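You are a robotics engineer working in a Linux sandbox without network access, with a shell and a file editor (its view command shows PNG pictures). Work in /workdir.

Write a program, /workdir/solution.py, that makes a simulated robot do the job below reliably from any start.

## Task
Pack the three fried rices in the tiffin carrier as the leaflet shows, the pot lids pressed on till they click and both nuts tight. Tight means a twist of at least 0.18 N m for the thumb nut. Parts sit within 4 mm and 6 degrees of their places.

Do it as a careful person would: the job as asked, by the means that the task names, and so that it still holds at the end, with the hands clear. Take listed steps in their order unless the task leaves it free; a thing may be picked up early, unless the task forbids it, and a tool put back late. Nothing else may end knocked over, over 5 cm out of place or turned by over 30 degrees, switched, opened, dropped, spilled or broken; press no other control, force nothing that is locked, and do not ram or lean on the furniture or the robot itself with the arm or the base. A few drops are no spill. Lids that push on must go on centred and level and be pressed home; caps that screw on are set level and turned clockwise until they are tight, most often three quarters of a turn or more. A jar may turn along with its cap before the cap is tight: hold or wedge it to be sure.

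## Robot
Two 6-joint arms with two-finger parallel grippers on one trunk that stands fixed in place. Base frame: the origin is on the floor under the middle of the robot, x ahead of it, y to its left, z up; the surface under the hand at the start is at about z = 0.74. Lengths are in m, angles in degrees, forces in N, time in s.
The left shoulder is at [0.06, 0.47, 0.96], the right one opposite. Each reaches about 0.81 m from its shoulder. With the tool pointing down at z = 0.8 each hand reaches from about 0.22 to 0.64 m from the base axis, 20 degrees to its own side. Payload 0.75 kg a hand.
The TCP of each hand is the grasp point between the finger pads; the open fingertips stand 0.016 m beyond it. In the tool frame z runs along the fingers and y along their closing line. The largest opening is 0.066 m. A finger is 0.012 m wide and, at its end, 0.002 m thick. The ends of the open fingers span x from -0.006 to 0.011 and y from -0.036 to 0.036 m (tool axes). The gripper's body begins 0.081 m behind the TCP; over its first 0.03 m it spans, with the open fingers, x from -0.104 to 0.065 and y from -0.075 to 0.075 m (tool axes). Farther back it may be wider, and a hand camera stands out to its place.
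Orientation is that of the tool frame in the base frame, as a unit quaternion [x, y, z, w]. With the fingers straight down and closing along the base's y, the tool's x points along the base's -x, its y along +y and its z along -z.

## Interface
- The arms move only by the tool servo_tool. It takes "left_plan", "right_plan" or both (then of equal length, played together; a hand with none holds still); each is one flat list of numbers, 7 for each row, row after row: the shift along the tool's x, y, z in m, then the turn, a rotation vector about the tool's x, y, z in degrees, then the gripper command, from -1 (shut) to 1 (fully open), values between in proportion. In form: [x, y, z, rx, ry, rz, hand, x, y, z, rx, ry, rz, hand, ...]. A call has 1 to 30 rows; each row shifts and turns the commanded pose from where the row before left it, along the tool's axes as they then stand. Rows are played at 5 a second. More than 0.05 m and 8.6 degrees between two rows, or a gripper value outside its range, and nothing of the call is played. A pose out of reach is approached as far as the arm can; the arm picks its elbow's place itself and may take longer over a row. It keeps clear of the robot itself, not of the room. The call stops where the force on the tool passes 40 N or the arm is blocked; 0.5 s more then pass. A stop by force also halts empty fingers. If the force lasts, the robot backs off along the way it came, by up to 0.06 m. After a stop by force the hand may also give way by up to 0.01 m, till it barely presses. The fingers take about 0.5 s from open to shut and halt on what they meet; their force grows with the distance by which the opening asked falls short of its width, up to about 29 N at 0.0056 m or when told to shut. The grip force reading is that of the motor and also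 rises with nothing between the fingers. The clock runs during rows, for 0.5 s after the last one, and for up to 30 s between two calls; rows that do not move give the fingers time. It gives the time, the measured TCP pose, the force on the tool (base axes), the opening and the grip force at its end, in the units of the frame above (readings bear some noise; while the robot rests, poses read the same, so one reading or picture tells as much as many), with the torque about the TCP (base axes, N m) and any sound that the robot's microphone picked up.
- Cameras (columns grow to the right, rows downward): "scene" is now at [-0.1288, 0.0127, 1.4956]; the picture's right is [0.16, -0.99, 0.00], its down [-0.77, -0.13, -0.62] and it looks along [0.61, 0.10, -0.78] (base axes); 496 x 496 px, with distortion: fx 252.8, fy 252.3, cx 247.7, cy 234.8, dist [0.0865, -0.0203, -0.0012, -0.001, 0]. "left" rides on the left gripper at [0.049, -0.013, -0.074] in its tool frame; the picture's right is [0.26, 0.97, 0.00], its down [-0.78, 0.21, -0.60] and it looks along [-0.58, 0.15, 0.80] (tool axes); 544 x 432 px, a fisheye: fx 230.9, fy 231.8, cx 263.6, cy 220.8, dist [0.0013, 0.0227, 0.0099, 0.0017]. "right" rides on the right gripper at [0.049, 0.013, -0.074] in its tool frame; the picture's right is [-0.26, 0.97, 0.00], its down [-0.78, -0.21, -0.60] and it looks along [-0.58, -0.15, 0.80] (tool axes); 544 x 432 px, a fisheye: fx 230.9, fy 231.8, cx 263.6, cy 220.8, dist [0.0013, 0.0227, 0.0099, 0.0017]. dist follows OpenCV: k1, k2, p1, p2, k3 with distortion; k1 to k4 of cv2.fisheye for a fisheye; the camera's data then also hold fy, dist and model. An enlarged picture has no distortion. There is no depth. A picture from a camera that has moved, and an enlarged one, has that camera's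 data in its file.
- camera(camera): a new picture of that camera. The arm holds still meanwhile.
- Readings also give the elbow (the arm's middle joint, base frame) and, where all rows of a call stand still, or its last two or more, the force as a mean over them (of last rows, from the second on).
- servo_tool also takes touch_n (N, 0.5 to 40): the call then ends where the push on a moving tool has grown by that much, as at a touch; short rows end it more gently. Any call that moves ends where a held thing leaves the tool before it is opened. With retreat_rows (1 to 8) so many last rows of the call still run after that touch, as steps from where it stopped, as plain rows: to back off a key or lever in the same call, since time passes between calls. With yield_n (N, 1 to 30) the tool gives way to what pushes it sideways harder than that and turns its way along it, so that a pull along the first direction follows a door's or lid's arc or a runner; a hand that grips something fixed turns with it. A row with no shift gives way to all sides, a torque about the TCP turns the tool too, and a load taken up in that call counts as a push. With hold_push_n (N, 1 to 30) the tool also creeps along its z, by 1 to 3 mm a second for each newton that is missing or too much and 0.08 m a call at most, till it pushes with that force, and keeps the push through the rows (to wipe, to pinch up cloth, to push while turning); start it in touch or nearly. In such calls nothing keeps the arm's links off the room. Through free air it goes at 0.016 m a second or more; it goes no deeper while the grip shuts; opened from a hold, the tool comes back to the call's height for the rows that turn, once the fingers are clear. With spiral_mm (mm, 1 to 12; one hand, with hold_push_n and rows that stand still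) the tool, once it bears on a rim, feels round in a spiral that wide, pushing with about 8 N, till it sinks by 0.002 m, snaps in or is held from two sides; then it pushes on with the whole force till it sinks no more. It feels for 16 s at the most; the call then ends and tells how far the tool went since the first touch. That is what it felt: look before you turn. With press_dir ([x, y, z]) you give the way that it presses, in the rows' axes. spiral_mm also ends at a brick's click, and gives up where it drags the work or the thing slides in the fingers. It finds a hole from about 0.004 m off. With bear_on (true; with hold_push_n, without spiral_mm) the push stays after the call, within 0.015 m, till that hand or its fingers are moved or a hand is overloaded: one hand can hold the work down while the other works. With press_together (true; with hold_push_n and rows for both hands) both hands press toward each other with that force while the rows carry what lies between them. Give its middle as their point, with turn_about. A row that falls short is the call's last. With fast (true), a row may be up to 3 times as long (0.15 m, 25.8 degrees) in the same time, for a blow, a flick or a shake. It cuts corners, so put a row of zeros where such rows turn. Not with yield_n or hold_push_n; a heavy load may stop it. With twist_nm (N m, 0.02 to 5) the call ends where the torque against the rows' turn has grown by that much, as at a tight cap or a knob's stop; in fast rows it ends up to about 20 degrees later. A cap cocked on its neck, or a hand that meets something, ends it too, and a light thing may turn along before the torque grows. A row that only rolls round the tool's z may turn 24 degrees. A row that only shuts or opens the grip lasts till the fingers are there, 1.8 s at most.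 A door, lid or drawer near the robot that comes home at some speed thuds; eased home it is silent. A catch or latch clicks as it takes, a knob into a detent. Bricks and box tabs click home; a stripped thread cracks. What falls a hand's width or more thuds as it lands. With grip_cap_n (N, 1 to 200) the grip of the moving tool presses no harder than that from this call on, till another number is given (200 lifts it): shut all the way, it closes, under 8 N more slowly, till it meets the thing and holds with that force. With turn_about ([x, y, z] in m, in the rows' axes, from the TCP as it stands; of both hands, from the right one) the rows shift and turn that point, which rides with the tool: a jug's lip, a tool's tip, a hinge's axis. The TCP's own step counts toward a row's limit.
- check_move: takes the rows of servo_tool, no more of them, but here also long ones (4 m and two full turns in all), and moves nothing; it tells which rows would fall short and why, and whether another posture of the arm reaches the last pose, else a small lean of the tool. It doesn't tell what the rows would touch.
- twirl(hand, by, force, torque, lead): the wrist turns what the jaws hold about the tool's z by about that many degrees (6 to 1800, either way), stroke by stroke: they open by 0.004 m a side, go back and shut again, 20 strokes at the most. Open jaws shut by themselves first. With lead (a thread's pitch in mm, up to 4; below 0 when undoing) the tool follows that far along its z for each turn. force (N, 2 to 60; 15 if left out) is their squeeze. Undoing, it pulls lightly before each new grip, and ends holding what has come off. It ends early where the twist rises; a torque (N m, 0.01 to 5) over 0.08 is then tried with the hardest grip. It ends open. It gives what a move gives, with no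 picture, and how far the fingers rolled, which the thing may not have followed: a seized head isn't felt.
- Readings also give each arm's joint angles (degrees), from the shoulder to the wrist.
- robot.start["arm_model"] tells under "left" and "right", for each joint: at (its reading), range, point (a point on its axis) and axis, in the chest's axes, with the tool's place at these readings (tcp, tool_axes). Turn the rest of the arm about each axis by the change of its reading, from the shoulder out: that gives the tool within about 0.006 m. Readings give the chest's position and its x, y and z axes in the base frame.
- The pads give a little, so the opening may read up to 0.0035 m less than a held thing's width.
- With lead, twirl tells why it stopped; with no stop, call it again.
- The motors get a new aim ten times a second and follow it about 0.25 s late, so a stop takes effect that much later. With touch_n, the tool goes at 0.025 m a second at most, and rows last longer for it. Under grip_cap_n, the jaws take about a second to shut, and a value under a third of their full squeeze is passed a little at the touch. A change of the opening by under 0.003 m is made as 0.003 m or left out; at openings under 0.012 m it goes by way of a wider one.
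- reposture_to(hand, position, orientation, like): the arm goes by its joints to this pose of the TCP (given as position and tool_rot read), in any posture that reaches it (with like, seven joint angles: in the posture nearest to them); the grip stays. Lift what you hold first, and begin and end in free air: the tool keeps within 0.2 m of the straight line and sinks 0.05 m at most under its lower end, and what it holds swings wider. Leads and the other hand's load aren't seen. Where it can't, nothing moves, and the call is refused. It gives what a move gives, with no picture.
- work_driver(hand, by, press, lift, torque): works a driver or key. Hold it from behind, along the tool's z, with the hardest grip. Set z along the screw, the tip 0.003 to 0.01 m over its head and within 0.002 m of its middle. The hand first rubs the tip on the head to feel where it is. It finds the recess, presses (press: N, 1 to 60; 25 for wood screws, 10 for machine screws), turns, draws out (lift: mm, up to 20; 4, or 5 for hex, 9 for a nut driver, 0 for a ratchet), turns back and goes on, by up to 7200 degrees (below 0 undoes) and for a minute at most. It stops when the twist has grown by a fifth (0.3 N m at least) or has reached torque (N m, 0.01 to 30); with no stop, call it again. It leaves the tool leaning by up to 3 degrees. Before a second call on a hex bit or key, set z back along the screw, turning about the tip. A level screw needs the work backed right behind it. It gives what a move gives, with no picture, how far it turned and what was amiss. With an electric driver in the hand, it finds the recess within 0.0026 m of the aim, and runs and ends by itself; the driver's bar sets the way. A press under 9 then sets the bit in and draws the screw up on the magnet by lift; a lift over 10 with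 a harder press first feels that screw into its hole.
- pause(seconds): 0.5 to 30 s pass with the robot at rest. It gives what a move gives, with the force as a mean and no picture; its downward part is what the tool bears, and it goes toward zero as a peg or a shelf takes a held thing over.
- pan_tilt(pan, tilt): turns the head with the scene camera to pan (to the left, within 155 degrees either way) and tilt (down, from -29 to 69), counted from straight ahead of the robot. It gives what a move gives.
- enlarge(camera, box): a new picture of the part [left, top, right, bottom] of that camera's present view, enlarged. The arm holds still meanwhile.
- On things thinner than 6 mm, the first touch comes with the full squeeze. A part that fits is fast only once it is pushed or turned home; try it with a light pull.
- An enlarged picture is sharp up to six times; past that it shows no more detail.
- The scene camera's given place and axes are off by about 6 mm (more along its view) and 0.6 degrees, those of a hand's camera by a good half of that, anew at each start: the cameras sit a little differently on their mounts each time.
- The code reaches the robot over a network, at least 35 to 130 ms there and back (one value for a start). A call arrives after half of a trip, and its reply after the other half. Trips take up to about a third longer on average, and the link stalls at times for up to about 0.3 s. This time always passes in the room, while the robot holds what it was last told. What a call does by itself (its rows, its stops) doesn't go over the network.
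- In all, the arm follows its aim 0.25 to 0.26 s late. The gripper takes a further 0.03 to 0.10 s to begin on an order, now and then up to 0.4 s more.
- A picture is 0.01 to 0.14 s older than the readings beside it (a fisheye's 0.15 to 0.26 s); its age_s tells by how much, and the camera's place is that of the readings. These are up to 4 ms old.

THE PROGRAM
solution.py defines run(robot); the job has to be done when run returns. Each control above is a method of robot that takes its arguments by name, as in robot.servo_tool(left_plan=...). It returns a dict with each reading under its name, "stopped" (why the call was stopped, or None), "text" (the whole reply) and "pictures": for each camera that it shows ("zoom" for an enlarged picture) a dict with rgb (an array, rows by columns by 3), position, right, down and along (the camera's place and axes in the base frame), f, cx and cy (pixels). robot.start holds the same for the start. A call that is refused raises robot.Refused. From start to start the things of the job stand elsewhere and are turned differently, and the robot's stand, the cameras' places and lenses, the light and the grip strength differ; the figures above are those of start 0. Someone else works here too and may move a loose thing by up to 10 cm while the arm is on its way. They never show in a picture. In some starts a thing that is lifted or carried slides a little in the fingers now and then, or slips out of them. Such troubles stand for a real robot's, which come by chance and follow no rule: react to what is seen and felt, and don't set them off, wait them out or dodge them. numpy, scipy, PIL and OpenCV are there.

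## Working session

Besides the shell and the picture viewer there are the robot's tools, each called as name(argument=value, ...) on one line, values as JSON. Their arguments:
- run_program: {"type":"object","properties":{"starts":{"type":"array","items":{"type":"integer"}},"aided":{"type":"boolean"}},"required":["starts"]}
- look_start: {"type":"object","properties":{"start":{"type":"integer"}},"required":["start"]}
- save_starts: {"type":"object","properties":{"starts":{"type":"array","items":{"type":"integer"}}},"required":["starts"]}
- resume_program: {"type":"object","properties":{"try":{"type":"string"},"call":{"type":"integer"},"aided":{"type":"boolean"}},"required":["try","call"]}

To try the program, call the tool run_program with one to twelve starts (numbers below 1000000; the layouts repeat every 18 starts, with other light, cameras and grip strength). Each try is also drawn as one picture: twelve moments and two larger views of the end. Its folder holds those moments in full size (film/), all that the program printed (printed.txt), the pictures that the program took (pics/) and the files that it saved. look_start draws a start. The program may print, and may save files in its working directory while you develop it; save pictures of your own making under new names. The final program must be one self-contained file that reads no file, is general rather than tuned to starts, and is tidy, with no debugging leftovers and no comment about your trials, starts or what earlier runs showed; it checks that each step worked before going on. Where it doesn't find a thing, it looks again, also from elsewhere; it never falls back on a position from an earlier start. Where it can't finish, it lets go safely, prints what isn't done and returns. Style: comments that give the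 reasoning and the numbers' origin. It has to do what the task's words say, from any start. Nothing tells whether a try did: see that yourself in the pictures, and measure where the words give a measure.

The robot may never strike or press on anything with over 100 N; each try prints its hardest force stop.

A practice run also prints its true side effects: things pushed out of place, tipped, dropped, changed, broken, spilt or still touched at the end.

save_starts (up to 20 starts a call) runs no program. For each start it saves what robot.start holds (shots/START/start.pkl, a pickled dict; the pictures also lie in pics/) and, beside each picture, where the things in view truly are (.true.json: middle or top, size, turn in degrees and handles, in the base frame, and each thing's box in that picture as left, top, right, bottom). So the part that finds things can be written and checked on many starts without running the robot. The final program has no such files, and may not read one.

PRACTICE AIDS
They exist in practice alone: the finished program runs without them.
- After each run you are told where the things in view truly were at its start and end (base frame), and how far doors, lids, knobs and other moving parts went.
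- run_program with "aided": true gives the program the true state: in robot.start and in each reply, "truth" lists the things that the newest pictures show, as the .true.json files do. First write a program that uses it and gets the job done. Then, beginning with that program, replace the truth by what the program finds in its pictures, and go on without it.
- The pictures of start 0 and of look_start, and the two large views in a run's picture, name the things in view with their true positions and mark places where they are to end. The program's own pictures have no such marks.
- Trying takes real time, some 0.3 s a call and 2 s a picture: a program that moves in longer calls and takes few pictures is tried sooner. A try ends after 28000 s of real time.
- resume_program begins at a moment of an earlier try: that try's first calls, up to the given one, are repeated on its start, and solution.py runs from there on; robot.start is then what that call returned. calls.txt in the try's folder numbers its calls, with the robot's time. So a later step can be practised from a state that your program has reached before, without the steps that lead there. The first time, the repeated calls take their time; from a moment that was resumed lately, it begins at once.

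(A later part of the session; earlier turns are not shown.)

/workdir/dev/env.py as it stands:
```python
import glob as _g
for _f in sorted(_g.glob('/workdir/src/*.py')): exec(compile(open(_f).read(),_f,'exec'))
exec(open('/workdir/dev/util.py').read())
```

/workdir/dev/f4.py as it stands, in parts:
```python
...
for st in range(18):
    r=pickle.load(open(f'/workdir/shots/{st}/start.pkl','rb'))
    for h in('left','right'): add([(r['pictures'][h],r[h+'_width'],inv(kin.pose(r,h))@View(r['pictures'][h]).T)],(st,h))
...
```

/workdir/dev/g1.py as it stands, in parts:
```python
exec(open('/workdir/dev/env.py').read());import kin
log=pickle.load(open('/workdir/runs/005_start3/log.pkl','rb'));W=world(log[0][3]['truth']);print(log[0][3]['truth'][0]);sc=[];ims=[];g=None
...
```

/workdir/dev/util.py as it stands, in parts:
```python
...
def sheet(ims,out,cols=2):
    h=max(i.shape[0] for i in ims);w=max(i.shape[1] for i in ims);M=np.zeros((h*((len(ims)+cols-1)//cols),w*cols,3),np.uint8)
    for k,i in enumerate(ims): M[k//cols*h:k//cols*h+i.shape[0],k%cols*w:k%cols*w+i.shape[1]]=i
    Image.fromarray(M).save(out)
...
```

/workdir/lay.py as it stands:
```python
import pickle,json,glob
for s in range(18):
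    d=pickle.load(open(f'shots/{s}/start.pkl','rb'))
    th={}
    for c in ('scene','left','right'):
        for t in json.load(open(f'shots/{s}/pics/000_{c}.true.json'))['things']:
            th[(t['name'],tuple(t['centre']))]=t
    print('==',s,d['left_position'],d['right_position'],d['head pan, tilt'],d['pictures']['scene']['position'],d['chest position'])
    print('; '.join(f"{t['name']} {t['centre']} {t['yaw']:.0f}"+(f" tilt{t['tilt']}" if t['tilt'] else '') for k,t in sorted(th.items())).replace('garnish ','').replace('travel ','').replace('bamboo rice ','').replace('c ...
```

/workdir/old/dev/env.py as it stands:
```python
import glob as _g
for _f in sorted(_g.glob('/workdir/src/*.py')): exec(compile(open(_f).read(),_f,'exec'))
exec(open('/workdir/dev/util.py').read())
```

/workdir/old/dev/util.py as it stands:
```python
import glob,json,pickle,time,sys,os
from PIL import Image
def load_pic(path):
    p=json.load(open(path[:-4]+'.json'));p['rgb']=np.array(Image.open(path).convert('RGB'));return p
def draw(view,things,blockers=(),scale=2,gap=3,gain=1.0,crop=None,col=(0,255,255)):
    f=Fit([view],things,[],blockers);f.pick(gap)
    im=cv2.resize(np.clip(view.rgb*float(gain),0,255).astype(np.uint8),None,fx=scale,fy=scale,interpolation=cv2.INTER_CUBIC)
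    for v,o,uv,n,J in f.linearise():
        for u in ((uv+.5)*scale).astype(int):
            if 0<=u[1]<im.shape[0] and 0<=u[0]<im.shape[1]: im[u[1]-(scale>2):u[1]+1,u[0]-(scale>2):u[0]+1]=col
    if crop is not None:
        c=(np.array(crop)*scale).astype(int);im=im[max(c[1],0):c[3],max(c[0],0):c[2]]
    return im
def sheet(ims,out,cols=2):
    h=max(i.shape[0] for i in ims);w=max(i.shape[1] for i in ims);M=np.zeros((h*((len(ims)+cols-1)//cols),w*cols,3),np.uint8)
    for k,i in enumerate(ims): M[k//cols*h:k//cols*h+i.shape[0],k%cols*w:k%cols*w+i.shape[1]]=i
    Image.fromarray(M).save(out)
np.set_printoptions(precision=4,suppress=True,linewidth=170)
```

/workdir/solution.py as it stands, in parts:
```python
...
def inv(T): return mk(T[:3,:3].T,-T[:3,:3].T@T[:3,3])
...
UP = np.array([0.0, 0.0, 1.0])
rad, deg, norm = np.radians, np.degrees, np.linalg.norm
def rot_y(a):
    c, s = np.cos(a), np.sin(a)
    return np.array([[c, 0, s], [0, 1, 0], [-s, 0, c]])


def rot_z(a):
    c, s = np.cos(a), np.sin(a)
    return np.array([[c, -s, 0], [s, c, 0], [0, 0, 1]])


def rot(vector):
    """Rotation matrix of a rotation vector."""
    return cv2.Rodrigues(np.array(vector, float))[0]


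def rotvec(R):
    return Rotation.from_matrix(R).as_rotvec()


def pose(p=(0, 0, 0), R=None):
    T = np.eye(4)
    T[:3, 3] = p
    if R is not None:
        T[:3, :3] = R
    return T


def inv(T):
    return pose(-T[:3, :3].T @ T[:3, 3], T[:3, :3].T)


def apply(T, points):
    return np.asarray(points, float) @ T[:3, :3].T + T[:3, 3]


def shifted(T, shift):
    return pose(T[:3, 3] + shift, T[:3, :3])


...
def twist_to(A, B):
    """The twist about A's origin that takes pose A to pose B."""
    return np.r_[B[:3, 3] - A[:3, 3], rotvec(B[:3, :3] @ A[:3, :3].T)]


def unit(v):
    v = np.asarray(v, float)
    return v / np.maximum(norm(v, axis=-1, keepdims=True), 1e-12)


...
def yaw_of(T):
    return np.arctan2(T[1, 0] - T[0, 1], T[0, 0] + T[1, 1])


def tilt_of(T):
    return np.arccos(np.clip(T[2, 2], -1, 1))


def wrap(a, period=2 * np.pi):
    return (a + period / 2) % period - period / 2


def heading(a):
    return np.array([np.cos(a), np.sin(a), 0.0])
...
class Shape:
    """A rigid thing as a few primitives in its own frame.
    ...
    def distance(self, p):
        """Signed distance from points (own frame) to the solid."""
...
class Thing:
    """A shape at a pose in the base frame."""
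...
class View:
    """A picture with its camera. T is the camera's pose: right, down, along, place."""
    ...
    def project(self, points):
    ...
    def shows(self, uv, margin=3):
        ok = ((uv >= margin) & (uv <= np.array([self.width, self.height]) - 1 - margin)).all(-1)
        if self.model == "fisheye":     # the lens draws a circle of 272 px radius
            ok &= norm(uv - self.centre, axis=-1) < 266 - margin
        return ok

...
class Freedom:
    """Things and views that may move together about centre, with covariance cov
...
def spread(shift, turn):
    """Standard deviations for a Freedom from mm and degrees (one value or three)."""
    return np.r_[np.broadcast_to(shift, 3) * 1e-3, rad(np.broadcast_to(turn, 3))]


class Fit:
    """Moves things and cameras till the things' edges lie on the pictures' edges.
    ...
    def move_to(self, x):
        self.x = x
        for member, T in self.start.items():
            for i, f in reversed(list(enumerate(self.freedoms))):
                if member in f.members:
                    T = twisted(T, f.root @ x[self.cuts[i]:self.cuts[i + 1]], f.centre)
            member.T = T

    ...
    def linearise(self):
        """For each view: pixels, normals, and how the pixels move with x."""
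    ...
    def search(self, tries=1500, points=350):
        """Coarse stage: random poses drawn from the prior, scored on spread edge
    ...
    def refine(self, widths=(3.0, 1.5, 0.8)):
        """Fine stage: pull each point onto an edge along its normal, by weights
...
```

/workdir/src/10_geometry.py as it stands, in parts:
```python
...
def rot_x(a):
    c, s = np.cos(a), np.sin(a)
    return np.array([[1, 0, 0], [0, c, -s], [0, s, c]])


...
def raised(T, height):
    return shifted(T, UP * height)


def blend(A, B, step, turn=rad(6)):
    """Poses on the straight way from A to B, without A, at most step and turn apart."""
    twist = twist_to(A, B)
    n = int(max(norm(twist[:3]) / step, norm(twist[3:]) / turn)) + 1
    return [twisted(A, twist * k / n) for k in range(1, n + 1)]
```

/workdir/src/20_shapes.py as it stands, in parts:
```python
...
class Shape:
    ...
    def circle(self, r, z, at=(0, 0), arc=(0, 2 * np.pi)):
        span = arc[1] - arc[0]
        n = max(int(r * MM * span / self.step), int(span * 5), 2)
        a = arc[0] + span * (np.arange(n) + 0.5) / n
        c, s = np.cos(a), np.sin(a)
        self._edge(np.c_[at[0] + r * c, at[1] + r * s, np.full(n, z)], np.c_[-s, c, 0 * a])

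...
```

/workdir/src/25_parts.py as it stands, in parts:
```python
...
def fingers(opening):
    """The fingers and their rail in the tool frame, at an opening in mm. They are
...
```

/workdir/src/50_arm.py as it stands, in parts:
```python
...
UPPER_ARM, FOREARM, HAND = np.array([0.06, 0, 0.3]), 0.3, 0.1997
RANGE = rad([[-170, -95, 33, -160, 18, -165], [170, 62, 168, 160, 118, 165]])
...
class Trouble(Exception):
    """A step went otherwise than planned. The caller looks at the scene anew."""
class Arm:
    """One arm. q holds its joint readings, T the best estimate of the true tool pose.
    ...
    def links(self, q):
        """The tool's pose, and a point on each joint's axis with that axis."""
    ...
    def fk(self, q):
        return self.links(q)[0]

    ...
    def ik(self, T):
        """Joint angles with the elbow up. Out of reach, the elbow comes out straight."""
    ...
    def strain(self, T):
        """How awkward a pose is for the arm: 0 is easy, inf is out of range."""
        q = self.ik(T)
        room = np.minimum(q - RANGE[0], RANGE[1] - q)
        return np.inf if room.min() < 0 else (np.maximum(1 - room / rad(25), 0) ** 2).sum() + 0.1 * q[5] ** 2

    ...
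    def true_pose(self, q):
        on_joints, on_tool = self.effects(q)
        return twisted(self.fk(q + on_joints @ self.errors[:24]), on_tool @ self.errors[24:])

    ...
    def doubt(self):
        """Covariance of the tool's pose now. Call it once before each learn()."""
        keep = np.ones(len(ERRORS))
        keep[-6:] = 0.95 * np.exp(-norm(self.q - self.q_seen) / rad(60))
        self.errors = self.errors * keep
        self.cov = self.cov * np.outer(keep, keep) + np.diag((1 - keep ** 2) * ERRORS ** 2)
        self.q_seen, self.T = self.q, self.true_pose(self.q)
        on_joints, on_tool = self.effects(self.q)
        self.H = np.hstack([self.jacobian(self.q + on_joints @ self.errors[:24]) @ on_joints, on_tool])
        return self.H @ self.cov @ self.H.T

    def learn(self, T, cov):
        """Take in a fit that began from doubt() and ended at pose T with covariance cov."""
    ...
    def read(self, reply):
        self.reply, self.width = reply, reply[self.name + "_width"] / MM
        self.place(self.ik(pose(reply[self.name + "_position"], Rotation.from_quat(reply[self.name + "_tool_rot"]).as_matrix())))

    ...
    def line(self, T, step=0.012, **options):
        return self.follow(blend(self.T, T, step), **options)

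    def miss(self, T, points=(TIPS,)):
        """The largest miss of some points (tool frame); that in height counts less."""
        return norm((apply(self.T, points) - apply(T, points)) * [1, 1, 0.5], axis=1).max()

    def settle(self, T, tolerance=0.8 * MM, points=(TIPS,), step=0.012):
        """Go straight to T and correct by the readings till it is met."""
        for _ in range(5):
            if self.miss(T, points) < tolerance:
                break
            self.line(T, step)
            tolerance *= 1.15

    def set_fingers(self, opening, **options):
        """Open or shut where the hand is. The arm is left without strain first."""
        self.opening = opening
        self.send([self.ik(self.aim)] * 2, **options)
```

```bash
cd /workdir; cat > src/60_cell.py <<'E'
# ---------------------------------------------------------------- seeing and finding the way
BOARD_TOP = 0.749       # the task's 0.74 and the board's 9 mm. The cameras are fitted to this level.
CLEAR = 0.02            # the room that the hand keeps on its way


def tool_at(point, azimuth, lean=0.0, bank=0.0):
    """The tool pose with the fingertips at point. They lean forward, toward azimuth, about
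    their closing line, and are banked about the forward line."""
    R = rot_z(azimuth) @ rot_x(bank) @ rot_y(np.pi - lean)
    return pose(point - R @ TIPS, R)


class Room:
    """Tells how far a hand, or a thing, would be from a set of things."""

    def __init__(self, things):
        self.things = [(t.shape, inv(t.T)) for t in things]
        clouds = [apply(t.T, t.shape.cloud) for t in things]
        self.cloud = np.vstack(clouds)
        self.low, self.high = (np.array([f(c, 0) for c in clouds]) for f in (np.min, np.max))

    def points_gap(self, points, far):
        gap = far
        for k in np.flatnonzero(((self.low < points.max(0) + far) & (self.high > points.min(0) - far)).all(1)):
            near = points[((points > self.low[k] - gap) & (points < self.high[k] + gap)).all(1)]
            if len(near):
                gap = min(gap, self.things[k][0].distance(apply(self.things[k][1], near)).min())
        return gap

    def gap(self, shape, T, far=CLEAR):
        points = apply(T, shape.cloud)
        gap = self.points_gap(points, far)
        near = self.cloud[((self.cloud > points.min(0) - gap) & (self.cloud < points.max(0) + gap)).all(1)]
        return min(gap, shape.distance(apply(inv(T), near)).min()) if len(near) else gap

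    def arm_gap(self, arm, T):
        """For all but the fingers. Less 4 mm, as it is less well known where these parts are."""
        elbow, wrist = arm.links(arm.ik(T))[1][2:4]
        forearm = self.points_gap(np.linspace(wrist, elbow, 8), CLEAR + 0.04) - 0.04
        return min(forearm, self.gap(BODY, T, CLEAR + 4 * MM) - 4 * MM)


class Cell:
    """The robot and what it knows of the table."""

    def __init__(self, robot):
        self.robot = robot
        self.arms = [Arm(robot, "left"), Arm(robot, "right")]
        self.things = []        # all that has been found, the board too
        self.carrier = []       # the frame, then the parts that are packed in it
        self.walls = []         # kept clear of, but not looked for
        for arm in self.arms:
            self.find_mount(arm, View(robot.start["pictures"][arm.name]))

    @staticmethod
    def find_mount(arm, view):
        """Where the hand camera truly sits in the tool frame, from the fingers in its picture."""
        arm.given_mount = inv(arm.fk(arm.q)) @ view.given
        hand, found = Thing("hand", pose(), fingers(round(arm.width))), []
        for start in [np.zeros(3), *(np.eye(3) * 5 * MM), *(np.eye(3) * -5 * MM)]:
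            view.T = arm.given_mount
            freedom = Freedom([view], view.T[:3, 3], spread(5, 0.35))
            fit = Fit([view], [hand], [freedom])
            fit.move_to(np.linalg.solve(freedom.root, np.r_[start, 0, 0, 0]))
            fit.search(800).refine()
            found.append((fit.score - 0.003 * fit.x @ fit.x, view.T))
        arm.mount = max(found, key=lambda f: f[0])[1]

    def set_walls(self, board):
        """The table, the leaflet that stands behind the board, and the robot's own trunk."""
        around, trunk = Shape(), Shape()
        around.box((-400, 600), (-700, 900), (-100, -9))
        around.box((190, 300), (-300, 300), (-9, 420))
        trunk.box((-200, 155), (-300, 300), (500, 840))
        self.walls = [Thing("wall", board.T, around), Thing("wall", pose(), trunk)]

    def standing(self):
        return [t for t in self.things if all(t is not arm.held for arm in self.arms)]

    def room(self, *without):
        return Room([t for t in self.standing() + self.walls if t not in without])

    def close_up(self, camera, view, centre, radius):
        """An enlarged picture of a ball in the view, or None where it lies too far out."""
        uv = view.project(np.array([centre]))[0]
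        half = max(view.f[0] * radius / norm(centre - view.T[:3, 3]), 32)
        if not view.shows(uv[None], 10)[0] or (view.model == "fisheye" and norm(uv - view.centre) + 1.4 * half > 240):
            return None
        box = np.clip(np.r_[uv - half, uv + half], 0, [view.width, view.height] * 2).round().astype(int)
        return View(self.robot.enlarge(camera=camera, box=box.tolist())["pictures"]["zoom"], view.T)

    def look(self, arm, *targets, close=(), loose=(3, 2)):
        """Take a picture with the hand camera, and fit to it what the hand holds, the
        hand itself and the targets, which may have moved by loose (mm, degrees).
        close lists balls (centre, radius) to enlarge. Returns the fit."""
        view = View(self.robot.camera(camera=arm.name)["pictures"][arm.name])
        arm.place(arm.ik(view.given @ inv(arm.given_mount)))
        doubt = arm.doubt()
        view.T = arm.T @ arm.mount
        views = [view] + [v for v in (self.close_up(arm.name, view, *ball) for ball in close) if v]
        hand = Thing("hand", arm.T, fingers(max(0, round(arm.width))))
        held = [arm.held] if arm.held else []
        everything = self.standing() + held + [hand]
        groups = [[t] for t in self.standing() if t not in self.carrier and t.kind != "board"] + [self.carrier]
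        sought = [g for g in groups if set(g) & set(targets)]

        def in_hand(scale):
            axes = np.kron(np.eye(2), hand.T[:3, :3])
            sizes = scale * spread((1.5, 0.5, 1.5), (3, 3, 2))
            return Freedom(held, apply(hand.T, TIPS), axes @ np.diag(sizes ** 2) @ axes.T)

        def on_board(group, shift, turn):
            tilt = 2 * turn if tilt_of(group[0].T) > rad(3) else 0.1
            return Freedom(group, group[0].p, spread((shift, shift, 0.5 + 0.2 * tilt), (tilt, tilt, turn)))

        for scale in (1, 3) if held else ():
            if Fit(views, held, [in_hand(scale)], everything).search(1000).refine().score > 0.35:
                break
        moving = Freedom([hand] + views + held, hand.p, doubt)
        first = Fit([view], self.standing(), [moving], everything).search().refine((3.0, 1.5))
        for group in sought:
            Fit(views, group, [on_board(group, *loose)], everything).search(1000).refine((3.0, 1.5))
        # At last all of it together, so that the errors of the map do not bend the hand's pose.
        x, mapped = first.x, {t: t.T for g in groups if g not in sought for t in g}
        first.move_to(0 * x)
        fit = Fit(views, self.standing() + held, [moving] + [in_hand(1) for _ in held]
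                  + [on_board(g, *(loose if g in sought else (0.8, 0.5))) for g in groups], [hand])
        fit.move_to(np.r_[x, np.zeros(len(fit.x) - 6)])
        fit.refine((1.5, 1.0, 0.7))
        for thing, T in mapped.items():
            thing.T = T
        if held:
            arm.grip = inv(hand.T) @ arm.held.T
        arm.learn(hand.T, moving.cov)
        return fit

    @staticmethod
    def arch(arm, goal, level, radius):
        """A way to goal: up to level, round the shoulder within radius, and down."""
        def drawn_in(T, radius):
            wrist = T[:3, 3] - T[:3, 2] * HAND - arm.shoulder
            out = norm(wrist[:2]) - min(radius, np.sqrt(max(0.597 ** 2 - wrist[2] ** 2, 0)))
            return shifted(T, -max(out, 0) * unit(wrist * [1, 1, 0]))

        ups = [[drawn_in(P, 1) for P in [T] + blend(T, raised(T, level - T[2, 3]), 0.03)] for T in (arm.T, goal)]
        A, B = (drawn_in(up[-1], radius) for up in ups)
        a, b = (T[:3, 3] - arm.shoulder for T in (A, B))
        a, b = (np.array([np.arctan2(v[1], v[0]), norm(v[:2])]) for v in (a, b))
        # Turning about the vertical keeps a load level. The joints tell which way round it goes.
        change, turn = arm.ik(B) - arm.ik(A), B[:3, :3] @ A[:3, :3].T
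        spin = change[0] - change[5] + wrap(yaw_of(turn) - change[0] + change[5])
        rest = rotvec(rot_z(-spin) @ turn)
        n = int(max(norm((b - a) * [0.55, 1]) / 0.035, (abs(spin) + norm(rest)) / rad(7.5))) + 1
        across = []
        for s in np.arange(1, n + 1) / n:
            azimuth, out = a + s * (b - a)
            p = np.r_[(arm.shoulder + out * heading(azimuth))[:2], level]
            across.append(drawn_in(pose(p, rot_z(s * spin) @ rot(s * rest) @ A[:3, :3]), 1))
        path = [arm.T]
        for T in ups[0][1:] + [A] + across + ups[1][:0:-1] + [goal]:
            if np.abs(T - path[-1]).max() > 1e-5:
                path += blend(path[-1], T, 0.04, rad(8))
        return path[1:] or [goal]

    def travel(self, arm, goal, opening=None):
        """Go to goal on the lowest arch that keeps clear of everything."""
        for other in self.arms:
            if other is not arm and norm(goal[:2, 3] - arm.shoulder[:2]) > 0.25:
                self.park(other)
        room, opening = self.room(), arm.opening if opening is None else opening
        shape = fingers(round(arm.width if arm.held else max(arm.width, opening)))

        def gap(T):
            load = room.gap(arm.held.shape, T @ arm.grip) if arm.held else CLEAR
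            return min(load, room.gap(shape, T), room.arm_gap(arm, T))

        ends = [(T, gap(T)) for T in (arm.T, goal)]

        def clear(T):   # near its ends, the way need only be as clear as they are
            return gap(T) >= min(CLEAR, *(g + 0.15 * norm(T[:3, 3] - E[:3, 3]) for E, g in ends)) - 3 * MM

        for rise, radius in sorted(product(np.arange(10) * 0.03, (0.6, 0.5, 0.4, 0.3)), key=lambda c: c[0] - 0.5 * c[1]):
            path = self.arch(arm, goal, max(arm.T[2, 3], goal[2, 3]) + rise, radius)
            qs = np.array([arm.ik(T) for T in [arm.T] + path])
            within = (qs[1:] > RANGE[0] - rad(6)).all() and (qs[1:] < RANGE[1] + rad(6)).all()
            if within and np.abs(np.diff(qs, axis=0)).max() < rad(35) and all(clear(T) for T in path[1::2] + path[::2]):
                arm.opening = opening
                arm.follow(path)
                return
        raise Trouble(f"no clear way for the {arm.name} arm")

    def park(self, arm):
        """Beside the robot, where the hand is out of the other's way and of the head's view."""
        place = tool_at(np.array([0.25, 1.17 * arm.shoulder[1], 1.04]), 0.0)
        if norm(arm.T[:3, 3] - place[:3, 3]) > 0.04:
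            self.travel(arm, place)
E
python - <<'E'
s=open('/workdir/src/50_arm.py').read()
s=s.replace("""        self.q_seen, self.T = self.q, self.true_pose(self.q)
""","""        self.q_seen = self.q
        self.place(self.q)
""")
open('/workdir/src/50_arm.py','w').write(s)
E
cat > src/70_handling.py <<'E'
# ---------------------------------------------------------------- taking and putting
# For each kind, in mm: its width between the fingers, how far they open to take it, the
# height of the fingertips on it, and how many turned poses of it are alike.
HOLDS = {"tier": (3, 22, 31, 2), "pot": (36, 52, 24, 24), "cap": (41, 56, 2, 24), "lid": (20.6, 40, 16, 24),
         "handle": (13, 34, 30, 2), "nut": (26, 42, 5.5, 24), "stick": (7, 24, 150, 24), "paddle": (4, 24, 122, 2)}


def grasps(kind, leans):
    """Tool poses in a thing's own frame, each with a cost."""
    height, alike = HOLDS[kind][2:]
    for lean in rad(leans):
        z = UP * (height + 4.5 * abs(np.sin(lean))) * MM      # a leaning fingertip's corner hangs lower
        cost = 2 * lean ** 2 + (lean < 0) * 0.2
        if kind == "tier":
            # By the wall, midway between the lugs. Banked by 6 degrees, the inner finger lies flat on it.
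            for side, off, way in product((0, np.pi), rad([0, -15, 15, -30, 30]), BOTH):
                yield cost + 2 * off ** 2, tool_at(z + heading(side + off) * 58.5 * MM, side + off + way * np.pi / 2, lean, way * rad(6))
        else:
            for azimuth in np.arange(alike) * 2 * np.pi / alike + np.pi / 2:
                yield cost, tool_at(z, azimuth, lean)


class Handling(Cell):
    def awkward(self, arm, T, heights, opening, room):
        """The cost of working at tool pose T and at some heights over it."""
        poses = [raised(T, h) for h in heights]
        cost = max(arm.strain(P) for P in poses)
        if room and cost < np.inf:
            tips = min(room.gap(fingers(opening), P) for P in poses)
            rest = min(room.arm_gap(arm, P) for P in poses)
            cost += np.inf if min(tips, rest) < 2 * MM else 2 * (1 - min(2 * tips, rest) / CLEAR) ** 2
        return cost

    @staticmethod
    def hover(thing):
        """How far over a grasp the fingertips are well clear of the thing."""
        return thing.shape.high[2] + (16 - HOLDS[thing.kind][2]) * MM

    def plan(self, thing, start, goal, approach, leans=(0, 10, -10, 20, -20, 28, -28, 35), arms=None):
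        """The best way to bring a thing from start to goal, coming down by approach, as
        (cost, arm, grasp, turn of the thing about its axis at the goal), or None."""
        width, opening, _, alike = HOLDS[thing.kind]
        floor = [t for t in self.things if t.kind == "board"] + self.walls[:1]
        seat = [t for t in self.carrier if thing.kind in ("cap", "nut") or t.kind == "tier" and thing.kind == "pot"]
        near, low, known = self.room(thing, *floor), Room(floor), {}
        del seat

        def cost_at(arm, T, picking, careful):
            key = (arm.name, picking, careful, (T.round(5) + 0.0).tobytes())
            if key not in known:
                rise = max(self.hover(thing), 50 * MM if thing.kind in ("stick", "paddle") else 0) if picking else approach
                known[key] = self.awkward(arm, T, np.linspace(0, rise, 2 + int(rise / 0.05)),
                                          opening if picking else round(width) + 8, careful and near)
                if careful and (low.gap(fingers(opening), T) < 0.5 * MM or low.arm_gap(arm, T) < 4 * MM):
                    known[key] = np.inf
            return known[key]

        options = []
        for arm, (cost, grasp) in product(arms or self.arms, list(grasps(thing.kind, leans))):
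            first = cost + cost_at(arm, start @ grasp, True, False)
            for turn in np.arange(alike) * 2 * np.pi / alike if first < np.inf else ():
                end = goal @ pose(R=rot_z(turn)) @ grasp
                options.append((first + cost_at(arm, end, False, False), cost, arm, grasp, turn, end))
        best = (np.inf,)
        for least, cost, arm, grasp, turn, end in sorted(options, key=lambda o: o[0]):
            if least >= best[0]:
                break
            cost += cost_at(arm, start @ grasp, True, True)
            if cost < best[0] and cost + cost_at(arm, end, False, True) < best[0]:
                best = (cost + cost_at(arm, end, False, True), arm, grasp, turn)
        return best if best[0] < np.inf else None

    def take(self, arm, thing, grasp):
        width, opening = HOLDS[thing.kind][:2]
        over = self.hover(thing)
        self.travel(arm, raised(thing.T @ grasp, over), opening)
        self.look(arm, thing, loose=(4, 4))
        arm.settle(raised(thing.T @ grasp, over - 10 * MM), 1.5 * MM)
        self.look(arm, thing, loose=(1.5, 2))
        arm.settle(thing.T @ grasp, 1.0 * MM, step=0.008)
        arm.set_fingers(0)
        if not width - 5 < arm.width < width + 5:
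            raise Trouble(f"the {thing} is not between the fingers")
        arm.held, arm.grip = thing, inv(arm.T) @ thing.T
        arm.line(raised(arm.T, 0.055 if thing.kind in ("stick", "paddle") else 0.03), 0.008)
        self.look(arm)

    def let_go(self, arm, rise):
        thing, arm.held = arm.held, None
        arm.aim = arm.fk(arm.q)
        arm.set_fingers(HOLDS[thing.kind][0] + 8)
        arm.line(raised(arm.T, rise), 0.012)
E
cat > dev/h.py <<'E'
# ======== dev harness
import pickle,time,traceback,base64,os
from PIL import Image
np.set_printoptions(precision=2,suppress=True,linewidth=170)
KIND={'tier':'tier','pot':'pot','pot lid':'cap','carrier lid':'lid','carrier handle':'handle','thumb nut':'nut','chopstick':'stick','paddle':'paddle'}
def truth_world(c,truth):
    th=[]
    for t in truth:
        k=KIND.get(t['name']) or KIND.get(t['name'].split()[-1])
        if k:
            T=pose([*t['centre'][:2],.749 if t['tilt']<3 else t['foot_top_z'][0]],rot_z(rad(t['yaw']+90) if k in('tier','handle','paddle') else 0))
            if k=='paddle':T=pose(T[:3,3])
            th.append(Thing(k,T,colour=t['name'].split()[0] if k in('tier','pot') else None));th[-1].tilt=t['tilt']
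    lid=[t for t in th if t.kind=='lid'][0].p
    B=np.array([lid[0]+.1,lid[1]+.165,.749])
    c.things=th+[Thing('board',pose(B)),Thing('frame',pose(B+[.04,0,0]))];c.carrier=[c.things[-1]];c.set_walls(c.things[-2])
LOG=[];NPIC=[0];T0=time.time()
def overlay(fit,name):
    ims=[]
    for v,o,uv,n,J in fit.linearise():
        im=cv2.resize((255*(v.rgb/255.)**.75).astype(np.uint8),None,fx=1.6,fy=1.6,interpolation=cv2.INTER_CUBIC)
        for u in ((uv+.5)*1.6).astype(int):
            if 0<=u[1]<im.shape[0] and 0<=u[0]<im.shape[1]: im[u[1],u[0]]=(0,255,255)
        ims.append(im)
    if ims:
        h=max(i.shape[0] for i in ims);Image.fromarray(np.hstack([np.pad(i,((0,h-i.shape[0]),(0,0),(0,0))) for i in ims])).save(name,quality=92)
def rel(A,B):
    D=inv(A)@B;return f"{D[:3,3]*1e3} {deg(rotvec(D[:3,:3]))}"
_look=Cell.look
def look(self,arm,*targets,**k):
    T1=arm.T;g1=arm.grip;P=[t.T for t in targets];t0=time.process_time();fit=_look(self,arm,*targets,**k);NPIC[0]+=1
    overlay(fit,f'L{NPIC[0]:03d}.jpg');e=twist_to(T1,arm.T)
    s=f"L{NPIC[0]} {arm.name[0]} sc{fit.score:.2f} d{e[:3]*1e3}{deg(e[3:])}"
    for t,p in zip(targets,P): s+=f" | {t} {fit.support.get(t,0):.2f}/{fit.seen.get(t,0)} {(t.p-p[:3,3])*1e3} {deg(wrap(yaw_of(t.T)-yaw_of(p))):.1f}"
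    if arm.held: s+=f" | held {fit.support.get(arm.held,0):.2f}/{fit.seen.get(arm.held,0)} {rel(g1,arm.grip)} tilt{deg(tilt_of(arm.held.T)):.1f}"
    print(s,f"{time.process_time()-t0:.1f}s")
    LOG.append(('look',arm.name,arm.q,arm.T,arm.held and arm.held.kind,arm.errors,arm.mount,arm.width,[(t.kind,t.colour,t.T,t is arm.held,fit.support.get(t),fit.seen.get(t)) for t in self.things],NPIC[0]))
    return fit
Cell.look=look
_follow=Arm.follow
VERB=[0]
def follow(self,path,**k):
    r=_follow(self,path,**k);e=twist_to(path[-1],self.T)
    LOG.append(('move',self.name,self.q,e,len(path),k))
    if VERB[0] or r: print(f"   m {self.name[0]} n{len(path)} e{e[:3]*1e3}{deg(e[3:])} F{np.array(self.reply[self.name+'_contact_force'])} t{self.reply['time']}",r or '',self.reply.get('sound') or '')
    return r
Arm.follow=follow
_send=Arm.send
def send(self,aims,**k):
    r=_send(self,aims,**k)
    for l in self.reply['text'].split('\n'):
        if any(w in l for w in('sound','heard','click','thud','crack')): print('   SOUND',l[:200])
    return r
Arm.send=send
def find(c,kind,colour=None): return [t for t in c.things if t.kind==kind and t not in c.carrier and (colour is None or t.colour==colour)]
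def scene_zoom(c,centre,r,name):
    v=View(c.robot.camera(camera='scene')['pictures']['scene']);z=c.close_up('scene',v,np.array(centre),r)
    if z is not None: Image.fromarray((255*(z.rgb/255.)**.7).astype(np.uint8)).save(name)
def run(robot):
    try: experiment(robot)
    except Exception: print(traceback.format_exc()[-900:])
    pickle.dump(LOG,open('log.pkl','wb'));print('real',round(time.time()-T0))
E
cat > dev/mk.sh <<'E'
#!/bin/bash
cd /workdir
cat src/*.py "$@" > solution.py
E
cat > dev/fake.py <<'E'
"""offline stand-in for planning tests: no pictures, perfect arm"""
exec(open('/workdir/dev/env.py').read())
class Fake:
    class Refused(Exception):pass
    def __init__(s,st):
        s.start=pickle.load(open(f'/workdir/shots/{st}/start.pkl','rb'));s.r=dict(s.start);s.t=0
        s.start['truth']=json.load(open(glob.glob(f'/workdir/shots/{st}/pics/*scene.true.json')[0]))['things']
        s.T={h:pose(s.r[h+'_position'],Rotation.from_quat(s.r[h+'_tool_rot']).as_matrix()) for h in('left','right')}
    def servo_tool(s,**k):
        for h in s.T:
            if h+'_plan' in k:
                rows=np.reshape(k[h+'_plan'],(-1,7));s.t+=.2*len(rows)+.5
                for r in rows:
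                    assert norm(r[:3])<=.05 and norm(r[3:6])<=8.6,r
                    s.T[h]=s.T[h]@pose(r[:3],rot(rad(r[3:6])))
                s.r[h+'_position']=s.T[h][:3,3];s.r[h+'_tool_rot']=Rotation.from_matrix(s.T[h][:3,:3]).as_quat();s.r[h+'_width']=(r[6]+1)*.033
        s.r['time']=s.t;s.r['stopped']=None;s.r['text']='';return dict(s.r)
_h=open('/workdir/dev/h.py').read();exec(_h[_h.index('KIND='):_h.index('LOG=[]')]);exec(_h[_h.index('def find('):_h.index('def scene_zoom')])
E
python -c "
import json,glob
print(json.load(open(glob.glob('shots/0/pics/*scene.true.json')[0])).keys())"
cat > dev/t4.py <<'E'
exec(open('/workdir/dev/fake.py').read())
r=Fake(3);t0=time.time();c=Handling(r);truth_world(c,r.start['truth']);print('init',time.time()-t0)
F=c.carrier[0].T
for k,col,z,ap in(('tier','red',4,.156),('tier','yellow',4,.156),('tier','green',4,.156),('pot','red',10,.05),('cap',None,40,.02),('lid',None,141,.02),('handle',None,172,.024),('nut',None,180,.02)):
    t=find(c,k,col)[0];t0=time.time();p=c.plan(t,t.T,raised(F,z*MM),ap)
    if not p: print(t,'none',time.time()-t0);continue
    cost,arm,g,turn=p;end=raised(F,z*MM)@pose(R=rot_z(turn))@g
    print(t,round(cost,2),arm.name,'lean',deg(tilt_of(-g)).round(),deg(arm.ik(t.T@g)).round(),deg(arm.ik(end)).round(),round(time.time()-t0,1));t0=time.time()
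    c.travel(arm,raised(t.T@g,.03),40);T=t.T;arm.held,arm.grip=t,inv(g);arm.width=HOLDS[k][0];c.travel(arm,raised(end,ap));arm.held=None;t.T=T;print('  route',round(time.time()-t0,1),r.t)
E
python dev/t4.py
```

```text
dict_keys(['time_s', 'things'])
init 0.6571254730224609
red tier 0.63 left lean 6.0 [ -9.  27. 107.  -4.  41. 117.] [-56.  48.  66.   6.  63.  32.] 0.2Traceback (most recent call last):
  File "/workdir/dev/t4.py", line 9, in <module>
    c.travel(arm,raised(t.T@g,.03),40);T=t.T;arm.held,arm.grip=t,inv(g);arm.width=HOLDS[k][0];c.travel(arm,raised(end,ap));arm.held=None;t.T=T;print('  route',round(time.time()-t0,1),r.t)
                                                                                              ~~~~~~~~^^^^^^^^^^^^^^^^^^^^
  File "/workdir/src/60_cell.py", line 190, in travel
    raise Trouble(f"no clear way for the {arm.name} arm")
Trouble: no clear way for the left arm
```

```bash
cd /workdir; cat > tmp/d.py <<'E'
try: exec(open('/workdir/dev/t4.py').read())
except Trouble:
    goal=raised(end,ap);room=c.room()
    print(arm.T,goal)
    path=c.arch(arm,goal,max(arm.T[2,3],goal[2,3])+.03,.6)
    for T in path: print(T[:3,3],deg(arm.ik(T)).round(),round(room.gap(t.shape,T@arm.grip)*1e3),round(room.gap(fingers(3),T)*1e3),round(room.arm_gap(arm,T)*1e3))
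E
python tmp/d.py
```

```text
init 0.5441656112670898
red tier 0.63 left lean 6.0 [ -9.  27. 107.  -4.  41. 117.] [-56.  48.  66.   6.  63.  32.] 0.1
[[ 0.5446  0.8341  0.0877  0.4786]
 [ 0.8387 -0.5417 -0.0569  0.3948]
 [-0.      0.1045 -0.9945  0.8259]
 [ 0.      0.      0.      1.    ]] [[ 0.      0.9945  0.1045  0.3838]
 [ 1.     -0.     -0.      0.0265]
 [-0.      0.1045 -0.9945  0.9559]
 [ 0.      0.      0.      1.    ]]
[0.4786 0.3948 0.8526] [ -9.  20. 105.  -3.  50. 116.] 12 20 20
[0.4786 0.3948 0.8792] [ -9.  17. 103.  -3.  54. 116.] 12 20 20
[0.4786 0.3948 0.9059] [ -9.  15. 101.  -3.  59. 115.] 12 20 20
[0.4786 0.3948 0.9326] [ -9.  13.  98.  -3.  64. 115.] 12 20 20
[0.4786 0.3948 0.9592] [ -9.  11.  95.  -3.  68. 115.] 12 20 20
[0.4786 0.3948 0.9859] [ -9.  10.  91.  -3.  73. 115.] 12 20 20
[0.4828 0.3682 0.9859] [-13.  12.  89.  -2.  73. 108.] -1 20 20
[0.4852 0.3408 0.9859] [-16.  14.  87.  -1.  74. 102.] -6 20 20
[0.4858 0.3128 0.9859] [-20.  15.  84.  -1.  75.  95.] -8 20 20
[0.4846 0.2843 0.9859] [-24.  17.  81.   0.  75.  89.] -7 20 20
[0.4815 0.2554 0.9859] [-27.  19.  78.   1.  77.  83.] -5 20 20
[0.4764 0.2263 0.9859] [-31.  21.  75.   1.  78.  77.] -1 20 20
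[0.4693 0.197  0.9859] [-35.  23.  72.   2.  79.  70.] 6 20 20
[0.4602 0.1677 0.9859] [-38.  25.  68.   3.  81.  64.] 14 20 20
[0.449  0.1386 0.9859] [-42.  28.  65.   3.  82.  58.] 10 20 20
[0.4358 0.1098 0.9859] [-45.  30.  60.   4.  85.  52.] 3 20 20
[0.4205 0.0814 0.9859] [-49.  33.  55.   4.  87.  46.] 3 20 20
[0.4032 0.0536 0.9859] [-52.  36.  50.   5.  90.  40.] 3 20 20
[0.3838 0.0265 0.9859] [-56.  40.  44.   5.  93.  35.] 15 20 20
[0.3838 0.0265 0.9709] [-56.  40.  47.   5.  90.  34.] 13 20 20
[0.3838 0.0265 0.9559] [-56.  39.  50.   5.  87.  34.] 11 20 20
```

```bash
cd /workdir; sed -i 's/g + 0.15 \* norm(T\[:3, 3\] - E\[:3, 3\])/g + 0.15 * norm(T[:2, 3] - E[:2, 3])/' src/60_cell.py; python dev/t4.py; cat > tmp/d.py <<'E'
exec(open('/workdir/dev/fake.py').read())
ims=[]
for st in(0,1,4,8,9,15):
    r=Fake(st);c=Handling.__new__(Handling);truth_world(c,r.start['truth']);v=View(r.start['pictures']['scene']);B=c.things[-2].p
    im=cv2.resize((255*(v.rgb/255.)**.7).astype(np.uint8),None,fx=4,fy=4,interpolation=cv2.INTER_CUBIC)
    P=B+np.array([[190,-300,-9],[190,300,-9],[190,300,420],[190,-300,420]])*MM
    for a,b in zip(P,np.roll(P,1,0)):
        for u in ((v.project(np.linspace(a,b,50))+.5)*4).astype(int): cv2.circle(im,tuple(u),1,(0,255,255),-1)
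    u=((v.project((B+[.19,0,.2])[None])[0]+.5)*4).astype(int);ims.append(im[max(0,u[1]-320):u[1]+280,u[0]-380:u[0]+380][::4//4,::1])
sheet([cv2.resize(i,None,fx=.7,fy=.7) for i in ims],'tmp/a.png',3)
E
python tmp/d.py
```

```text
init 0.5623626708984375
red tier 0.63 left lean 6.0 [ -9.  27. 107.  -4.  41. 117.] [-56.  48.  66.   6.  63.  32.] 0.1
  route 0.6 18.5
yellow tier 1.42 right lean 12.0 [ 33.  14. 130.  12.  26. -68.] [ 57.  52.  58.   1.  59. -34.] 0.2
  route 0.4 35.800000000000004
green tier 0.5 left lean 6.0 [-26.  15. 128.  -1.  43. -97.] [-56.  48.  66.   6.  63.  32.] 0.2
  route 0.5 56.7
red pot 1.45 left lean 28.0 [-55.  39.  91.  22.  70.  39.] [-58.  47.  73.  32.  49. 104.] 1.2
  route 0.6 65.9
cap 1.51 left lean 28.0 [-40.  37. 101. -37.  51. -59.] [-58.  46.  72.  31.  50. 105.] 1.1
  route 0.8 85.10000000000001
lid 0.89 right lean 28.0 [ 68.  30. 111. -42.  44. 115.] [54. 40. 60. -5. 52. 11.] 0.3
  route 0.5 106.60000000000001
handle none 0.04098916053771973
nut 1.18 right lean 28.0 [ 47.  19. 137. -43.  41. 144.] [54. 39. 57. -5. 57. 11.] 0.3
  route 0.3 118.20000000000002
```

View /workdir/tmp/a.png

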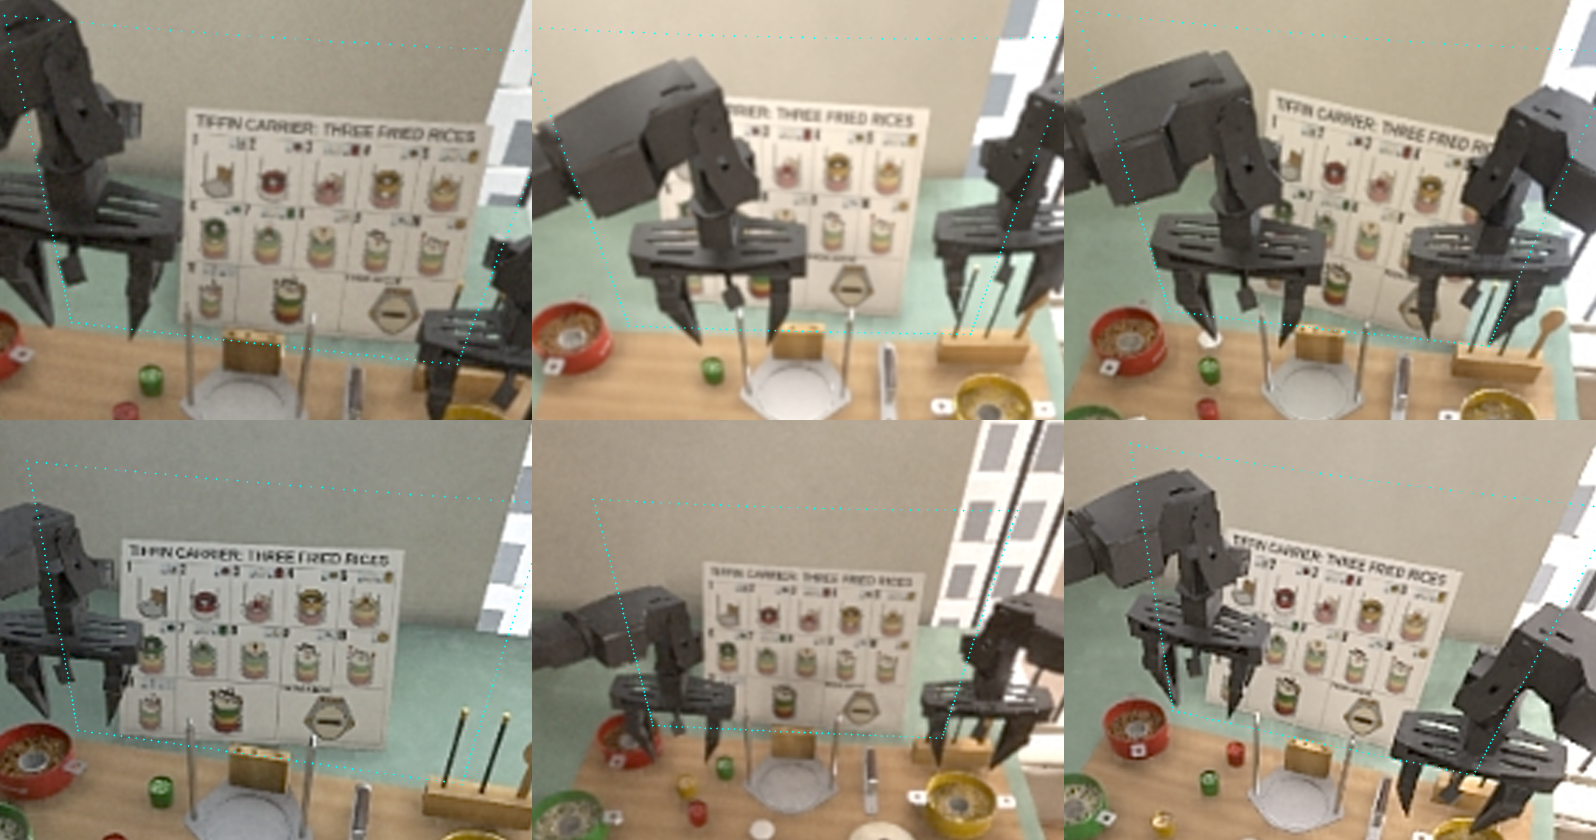

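save_starts(starts=[21,39,57,75,93,111])

```text
shots/21: start.pkl, pics/000_scene.true.json, pics/000_right.true.json, pics/000_left.true.json
shots/39: start.pkl, pics/000_scene.true.json, pics/000_right.true.json, pics/000_left.true.json
shots/57: start.pkl, pics/000_scene.true.json, pics/000_right.true.json, pics/000_left.true.json
shots/75: start.pkl, pics/000_scene.true.json, pics/000_right.true.json, pics/000_left.true.json
shots/93: start.pkl, pics/000_scene.true.json, pics/000_right.true.json, pics/000_left.true.json
shots/111: start.pkl, pics/000_scene.true.json, pics/000_right.true.json, pics/000_left.true.json
```

```bash
cd /workdir; python - <<'E'
import pickle
for s in (3,21,39,57,75,93,111):
    r=pickle.load(open(f'shots/{s}/start.pkl','rb'));print(s,r['pictures']['scene']['f'],r['left_position'],r['pictures']['scene']['rgb'].mean().round())
E
python lay.py | sed -n 8p
```

```text
3 226.3 [0.3152, 0.162, 1.0638] 87.0
21 246.3 [0.3148, 0.1625, 1.083] 72.0
39 191.0 [0.3754, 0.1827, 0.9858] 90.0
57 227.6 [0.3308, 0.1265, 1.0573] 87.0
75 211.9 [0.2675, 0.1124, 1.0703] 81.0
93 231.4 [0.3362, 0.111, 0.9851] 79.0
111 221.3 [0.3141, 0.164, 1.0506] 76.0
paddle [0.537, -0.325, 0.824] -90 tilt1; handle [0.493, -0.1, 0.771] 179; lid [0.304, -0.135, 0.764] -90; green pot [0.518, 0.176, 0.766] -112; green tier [0.264, 0.353, 0.774] 71; pot lid [0.279, -0.021, 0.754] -90; pot lid [0.279, 0.047, 0.754] -90; pot lid [0.314, 0.12, 0.754] 47; red pot [0.354, 0.19, 0.766] -90; red tier [0.531, 0.365, 0.774] 57; nut [0.297, -0.35, 0.756] -2; tiffin frame [0.458, 0.03, 0.843] -90; chopstick [0.539, -0.275, 0.839] -90; chopstick [0.539, -0.225, 0.839] -90; yellow pot [0.39, 0.321, 0.766] 83; yellow tier [0.399, -0.27, 0.774] -90
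```

```bash
cd /workdir; cat > dev/x1.py <<'E'
def line_up(c,arm,local,height,points,close=()):
    F=c.carrier[0]
    for k in range(4):
        c.look(arm,F,close=close,loose=(2,1.5))
        T=raised(F.T@local,height)@inv(arm.grip);P=apply(arm.grip,points)
        print('   off',rel(raised(F.T@local,height),arm.held.T))
        if arm.miss(T,P)<.9*MM:break
        arm.settle(T,.6*MM,P)
def insert(c,arm,local,gates,points,tries=6):
    F=c.carrier[0];points=np.array(points)*MM
    for gate,depth in gates:
        for k in range(tries):
            line_up(c,arm,local,(gate+5)*MM,points)
            arm.line(raised(F.T@local,(gate-depth)*MM)@inv(arm.grip),.004,free=False)
            c.look(arm,F,loose=(2,1.5));h=(apply(inv(F.T@local)@arm.held.T,points)-points)*1e3
            print('  GATE',gate,k,h.ravel())
            if h[:,2].max()<max(gate-2.5,2):break
            arm.line(raised(arm.T,(depth+5)*MM),.005)
        else: raise Trouble('stuck')
def bring(c,t,z,approach,at=(0,0),**k):
    F=c.carrier[0];local=pose(np.r_[at,z]*MM);cost,arm,g,turn=c.plan(t,t.T,F.T@local,approach*MM,**k);local=local@pose(R=rot_z(turn))
    print('PLAN',t,arm.name,round(cost,2),'lean',deg(tilt_of(-g)).round(),deg(arm.ik(t.T@g)).round(),deg(arm.ik(F.T@local@g)).round())
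    c.take(arm,t,g);print('  width',arm.width,arm.reply[arm.name+'_finger_force'],'mean force',c.robot.pause(seconds=.5)[arm.name+'_mean force'])
    scene_zoom(c,arm.T[:3,3],.09,f'held_{t.kind}.png')
    c.travel(arm,raised(F.T@local,approach*MM)@inv(arm.grip));return arm,local
def do_tier(c,col,z):
    t=find(c,'tier',col)[0];F=c.carrier[0];arm,local=bring(c,t,z,160-z)
    insert(c,arm,local,[(148-z,8),(131-z,7)],[[0,76,40],[0,-76,40]])
    arm.line(raised(F.T@local,.01)@inv(arm.grip),.01,free=False);c.look(arm,F);print('  low',rel(F.T@local,t.T))
    arm.line(raised(F.T@local,-.003)@inv(arm.grip),.005,free=False);c.look(arm,F);print('  seat',rel(F.T@local,t.T))
    c.let_go(arm,.035);c.look(arm,t);print('  DONE',rel(F.T@local,t.T));c.carrier.append(t)
def do_pot(c,col,z):
    t=find(c,'pot',col)[0];F=c.carrier[0];arm,local=bring(c,t,z+6,50)
    insert(c,arm,local,[(22,8)],[[0,0,0]])
    arm.line(raised(F.T@local,-.006)@inv(arm.grip),.004,free=False);c.look(arm,F);print('  seat',rel(F.T@local,t.T))
    c.let_go(arm,.03);c.look(arm,t);print('  DONE',rel(F.T@local,t.T));c.carrier.append(t);return t
def do_cap(c,pot,k=0):
    t=sorted(find(c,'cap'),key=lambda t:t.p[1])[k];F=c.carrier[0];z=(pot.p[2]-F.p[2])*1e3;arm,local=bring(c,t,z+34,20)
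    line_up(c,arm,local,.006,np.zeros((1,3)))
    arm.line(raised(F.T@local,-.01)@inv(arm.grip),.003,free=False);c.look(arm,F);print('  seat',rel(F.T@local,t.T))
    R=arm.T;c.let_go(arm,.03);c.look(arm,t);print('  ON',rel(F.T@local,t.T));scene_zoom(c,t.p,.06,'cap_on.png')
    arm.set_fingers(0);T=pose(t.p+UP*.0116-R[:3,:3]@TIPS,R[:3,:3]);arm.settle(raised(T,.005));c.look(arm,t)
    for f in(5,10,18,26,33):
        arm.line(raised(T,-.004),.004,free=False,force=(0,0,-f));print('  press',f,rel(T,arm.T))
    arm.line(raised(T,.03));arm.set_fingers(50);c.look(arm,t);print('  DONE',rel(F.T@local,t.T));scene_zoom(c,t.p,.06,'cap_in.png');c.carrier.append(t)
def calibrate(c):
    B=c.things[-2].p
    for arm in c.arms: c.park(arm)
    c.robot.pan_tilt(pan=3,tilt=45)
def first_look(c,arm):
    s=np.sign(arm.shoulder[1]);B=c.things[-2].p
    for p,az,ln in(((B[0]-.03,B[1]+s*.3,.98),-s*20,0),((B[0]-.05,s*.15,.95),-s*45,20)):
        c.travel(arm,tool_at(np.array(p),rad(az),rad(ln)));c.look(arm)
def experiment(robot):
    mode={226.3:0,246.3:1,191.0:2,227.6:3}[robot.start['pictures']['scene']['f']]
    c=Handling(robot);truth_world(c,robot.start['truth']);L,R=c.arms;F=c.carrier[0];VERB[0]=1
    calibrate(c)
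    if mode==0:
        first_look(c,L);do_tier(c,'red',4);do_cap(c,do_pot(c,'red',4),2)
    if mode==1:
        first_look(c,R);t=find(c,'nut')[0];arm,local=bring(c,t,188,8,at=(0,-76),leans=(0,10),arms=[R])
        line_up(c,arm,local,.003,np.zeros((1,3)))
        arm.line(raised(F.T@local,-.008)@inv(arm.grip),.003,free=False);c.look(arm,F);print('  seat',rel(F.T@local,t.T));scene_zoom(c,t.p,.05,'nut0.png')
        for k in range(4):
            r=robot.twirl(hand='right',by=360,lead=1,torque=.25);arm.read(r);arm.aim=arm.fk(arm.q);arm.held=None
            print('TWIRL',[l for l in r['text'].split('\n') if not l.startswith(('left_','chest','head','right_el'))],{k for k in r if not k.startswith(('left','right'))})
            c.look(arm,F,t);print('  nut',rel(F.T@local,t.T));scene_zoom(c,t.p,.05,f'nut{k+1}.png')
    if mode==2:
        first_look(c,L);arm=L
        best=min((c.awkward(L,tool_at(F.p+[-.0584,0,.0045+.0045*abs(np.sin(l))],a,l),(0,.03),16,c.room(F,c.things[-2])),a,l) for a in(-np.pi/2,) for l in rad([0,10,20]))
        print(best);G=inv(F.T)@tool_at(F.p+[-.0584,0,.0045+.0045*abs(np.sin(best[2]))],*best[1:])
        c.travel(L,raised(F.T@G,.03),16);c.look(L,F);L.settle(raised(F.T@G,.012));c.look(L,F);L.settle(F.T@G,step=.005);L.set_fingers(0);print('width',L.width);c.look(L,F)
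        for k in range(2):
            T1=L.T;L.line(shifted(L.T,[-.025,0,0]),.005,free=False);F.T=shifted(F.T,(L.T[:3,3]-T1[:3,3])*[1,1,0]);c.look(L,F,loose=(8,4));print('  frame',F.p,deg(yaw_of(F.T)),L.width)
        L.aim=L.fk(L.q);L.set_fingers(16);L.line(raised(L.T,.04));c.look(L,F)
        first_look(c,R);do_tier(c,'yellow',4)
    if mode==3:
        first_look(c,R)
        for k,leans in(('handle',(0,10)),('lid',(0,)),('stick',(20,)),('paddle',(20,))):
            t=find(c,k)[0];T1=t.T;cost,arm,g,turn=c.plan(t,t.T,t.T,.03,leans=leans,arms=[R])
            print('PLAN',t,deg(arm.ik(t.T@g)).round())
            try:
                c.take(R,t,g);print('  width',R.width,'mean force',c.robot.pause(seconds=.5)['right_mean force']);scene_zoom(c,t.middle,.11,f'held_{k}.png')
                if k in('stick','paddle'): c.look(R,close=[(t.p,.03)])
                R.settle(raised(T1,.01 if k in('handle','lid') else .05)@inv(R.grip));R.line(raised(T1,-.002)@inv(R.grip),.005,free=False);c.look(R);c.let_go(R,.05)
            except Trouble as e: print(e);R.held=None;R.set_fingers(40);R.line(raised(R.T,.05))
E
bash dev/mk.sh dev/h.py dev/x1.py; python -c "
import solution"
```

```text
(no output)
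```

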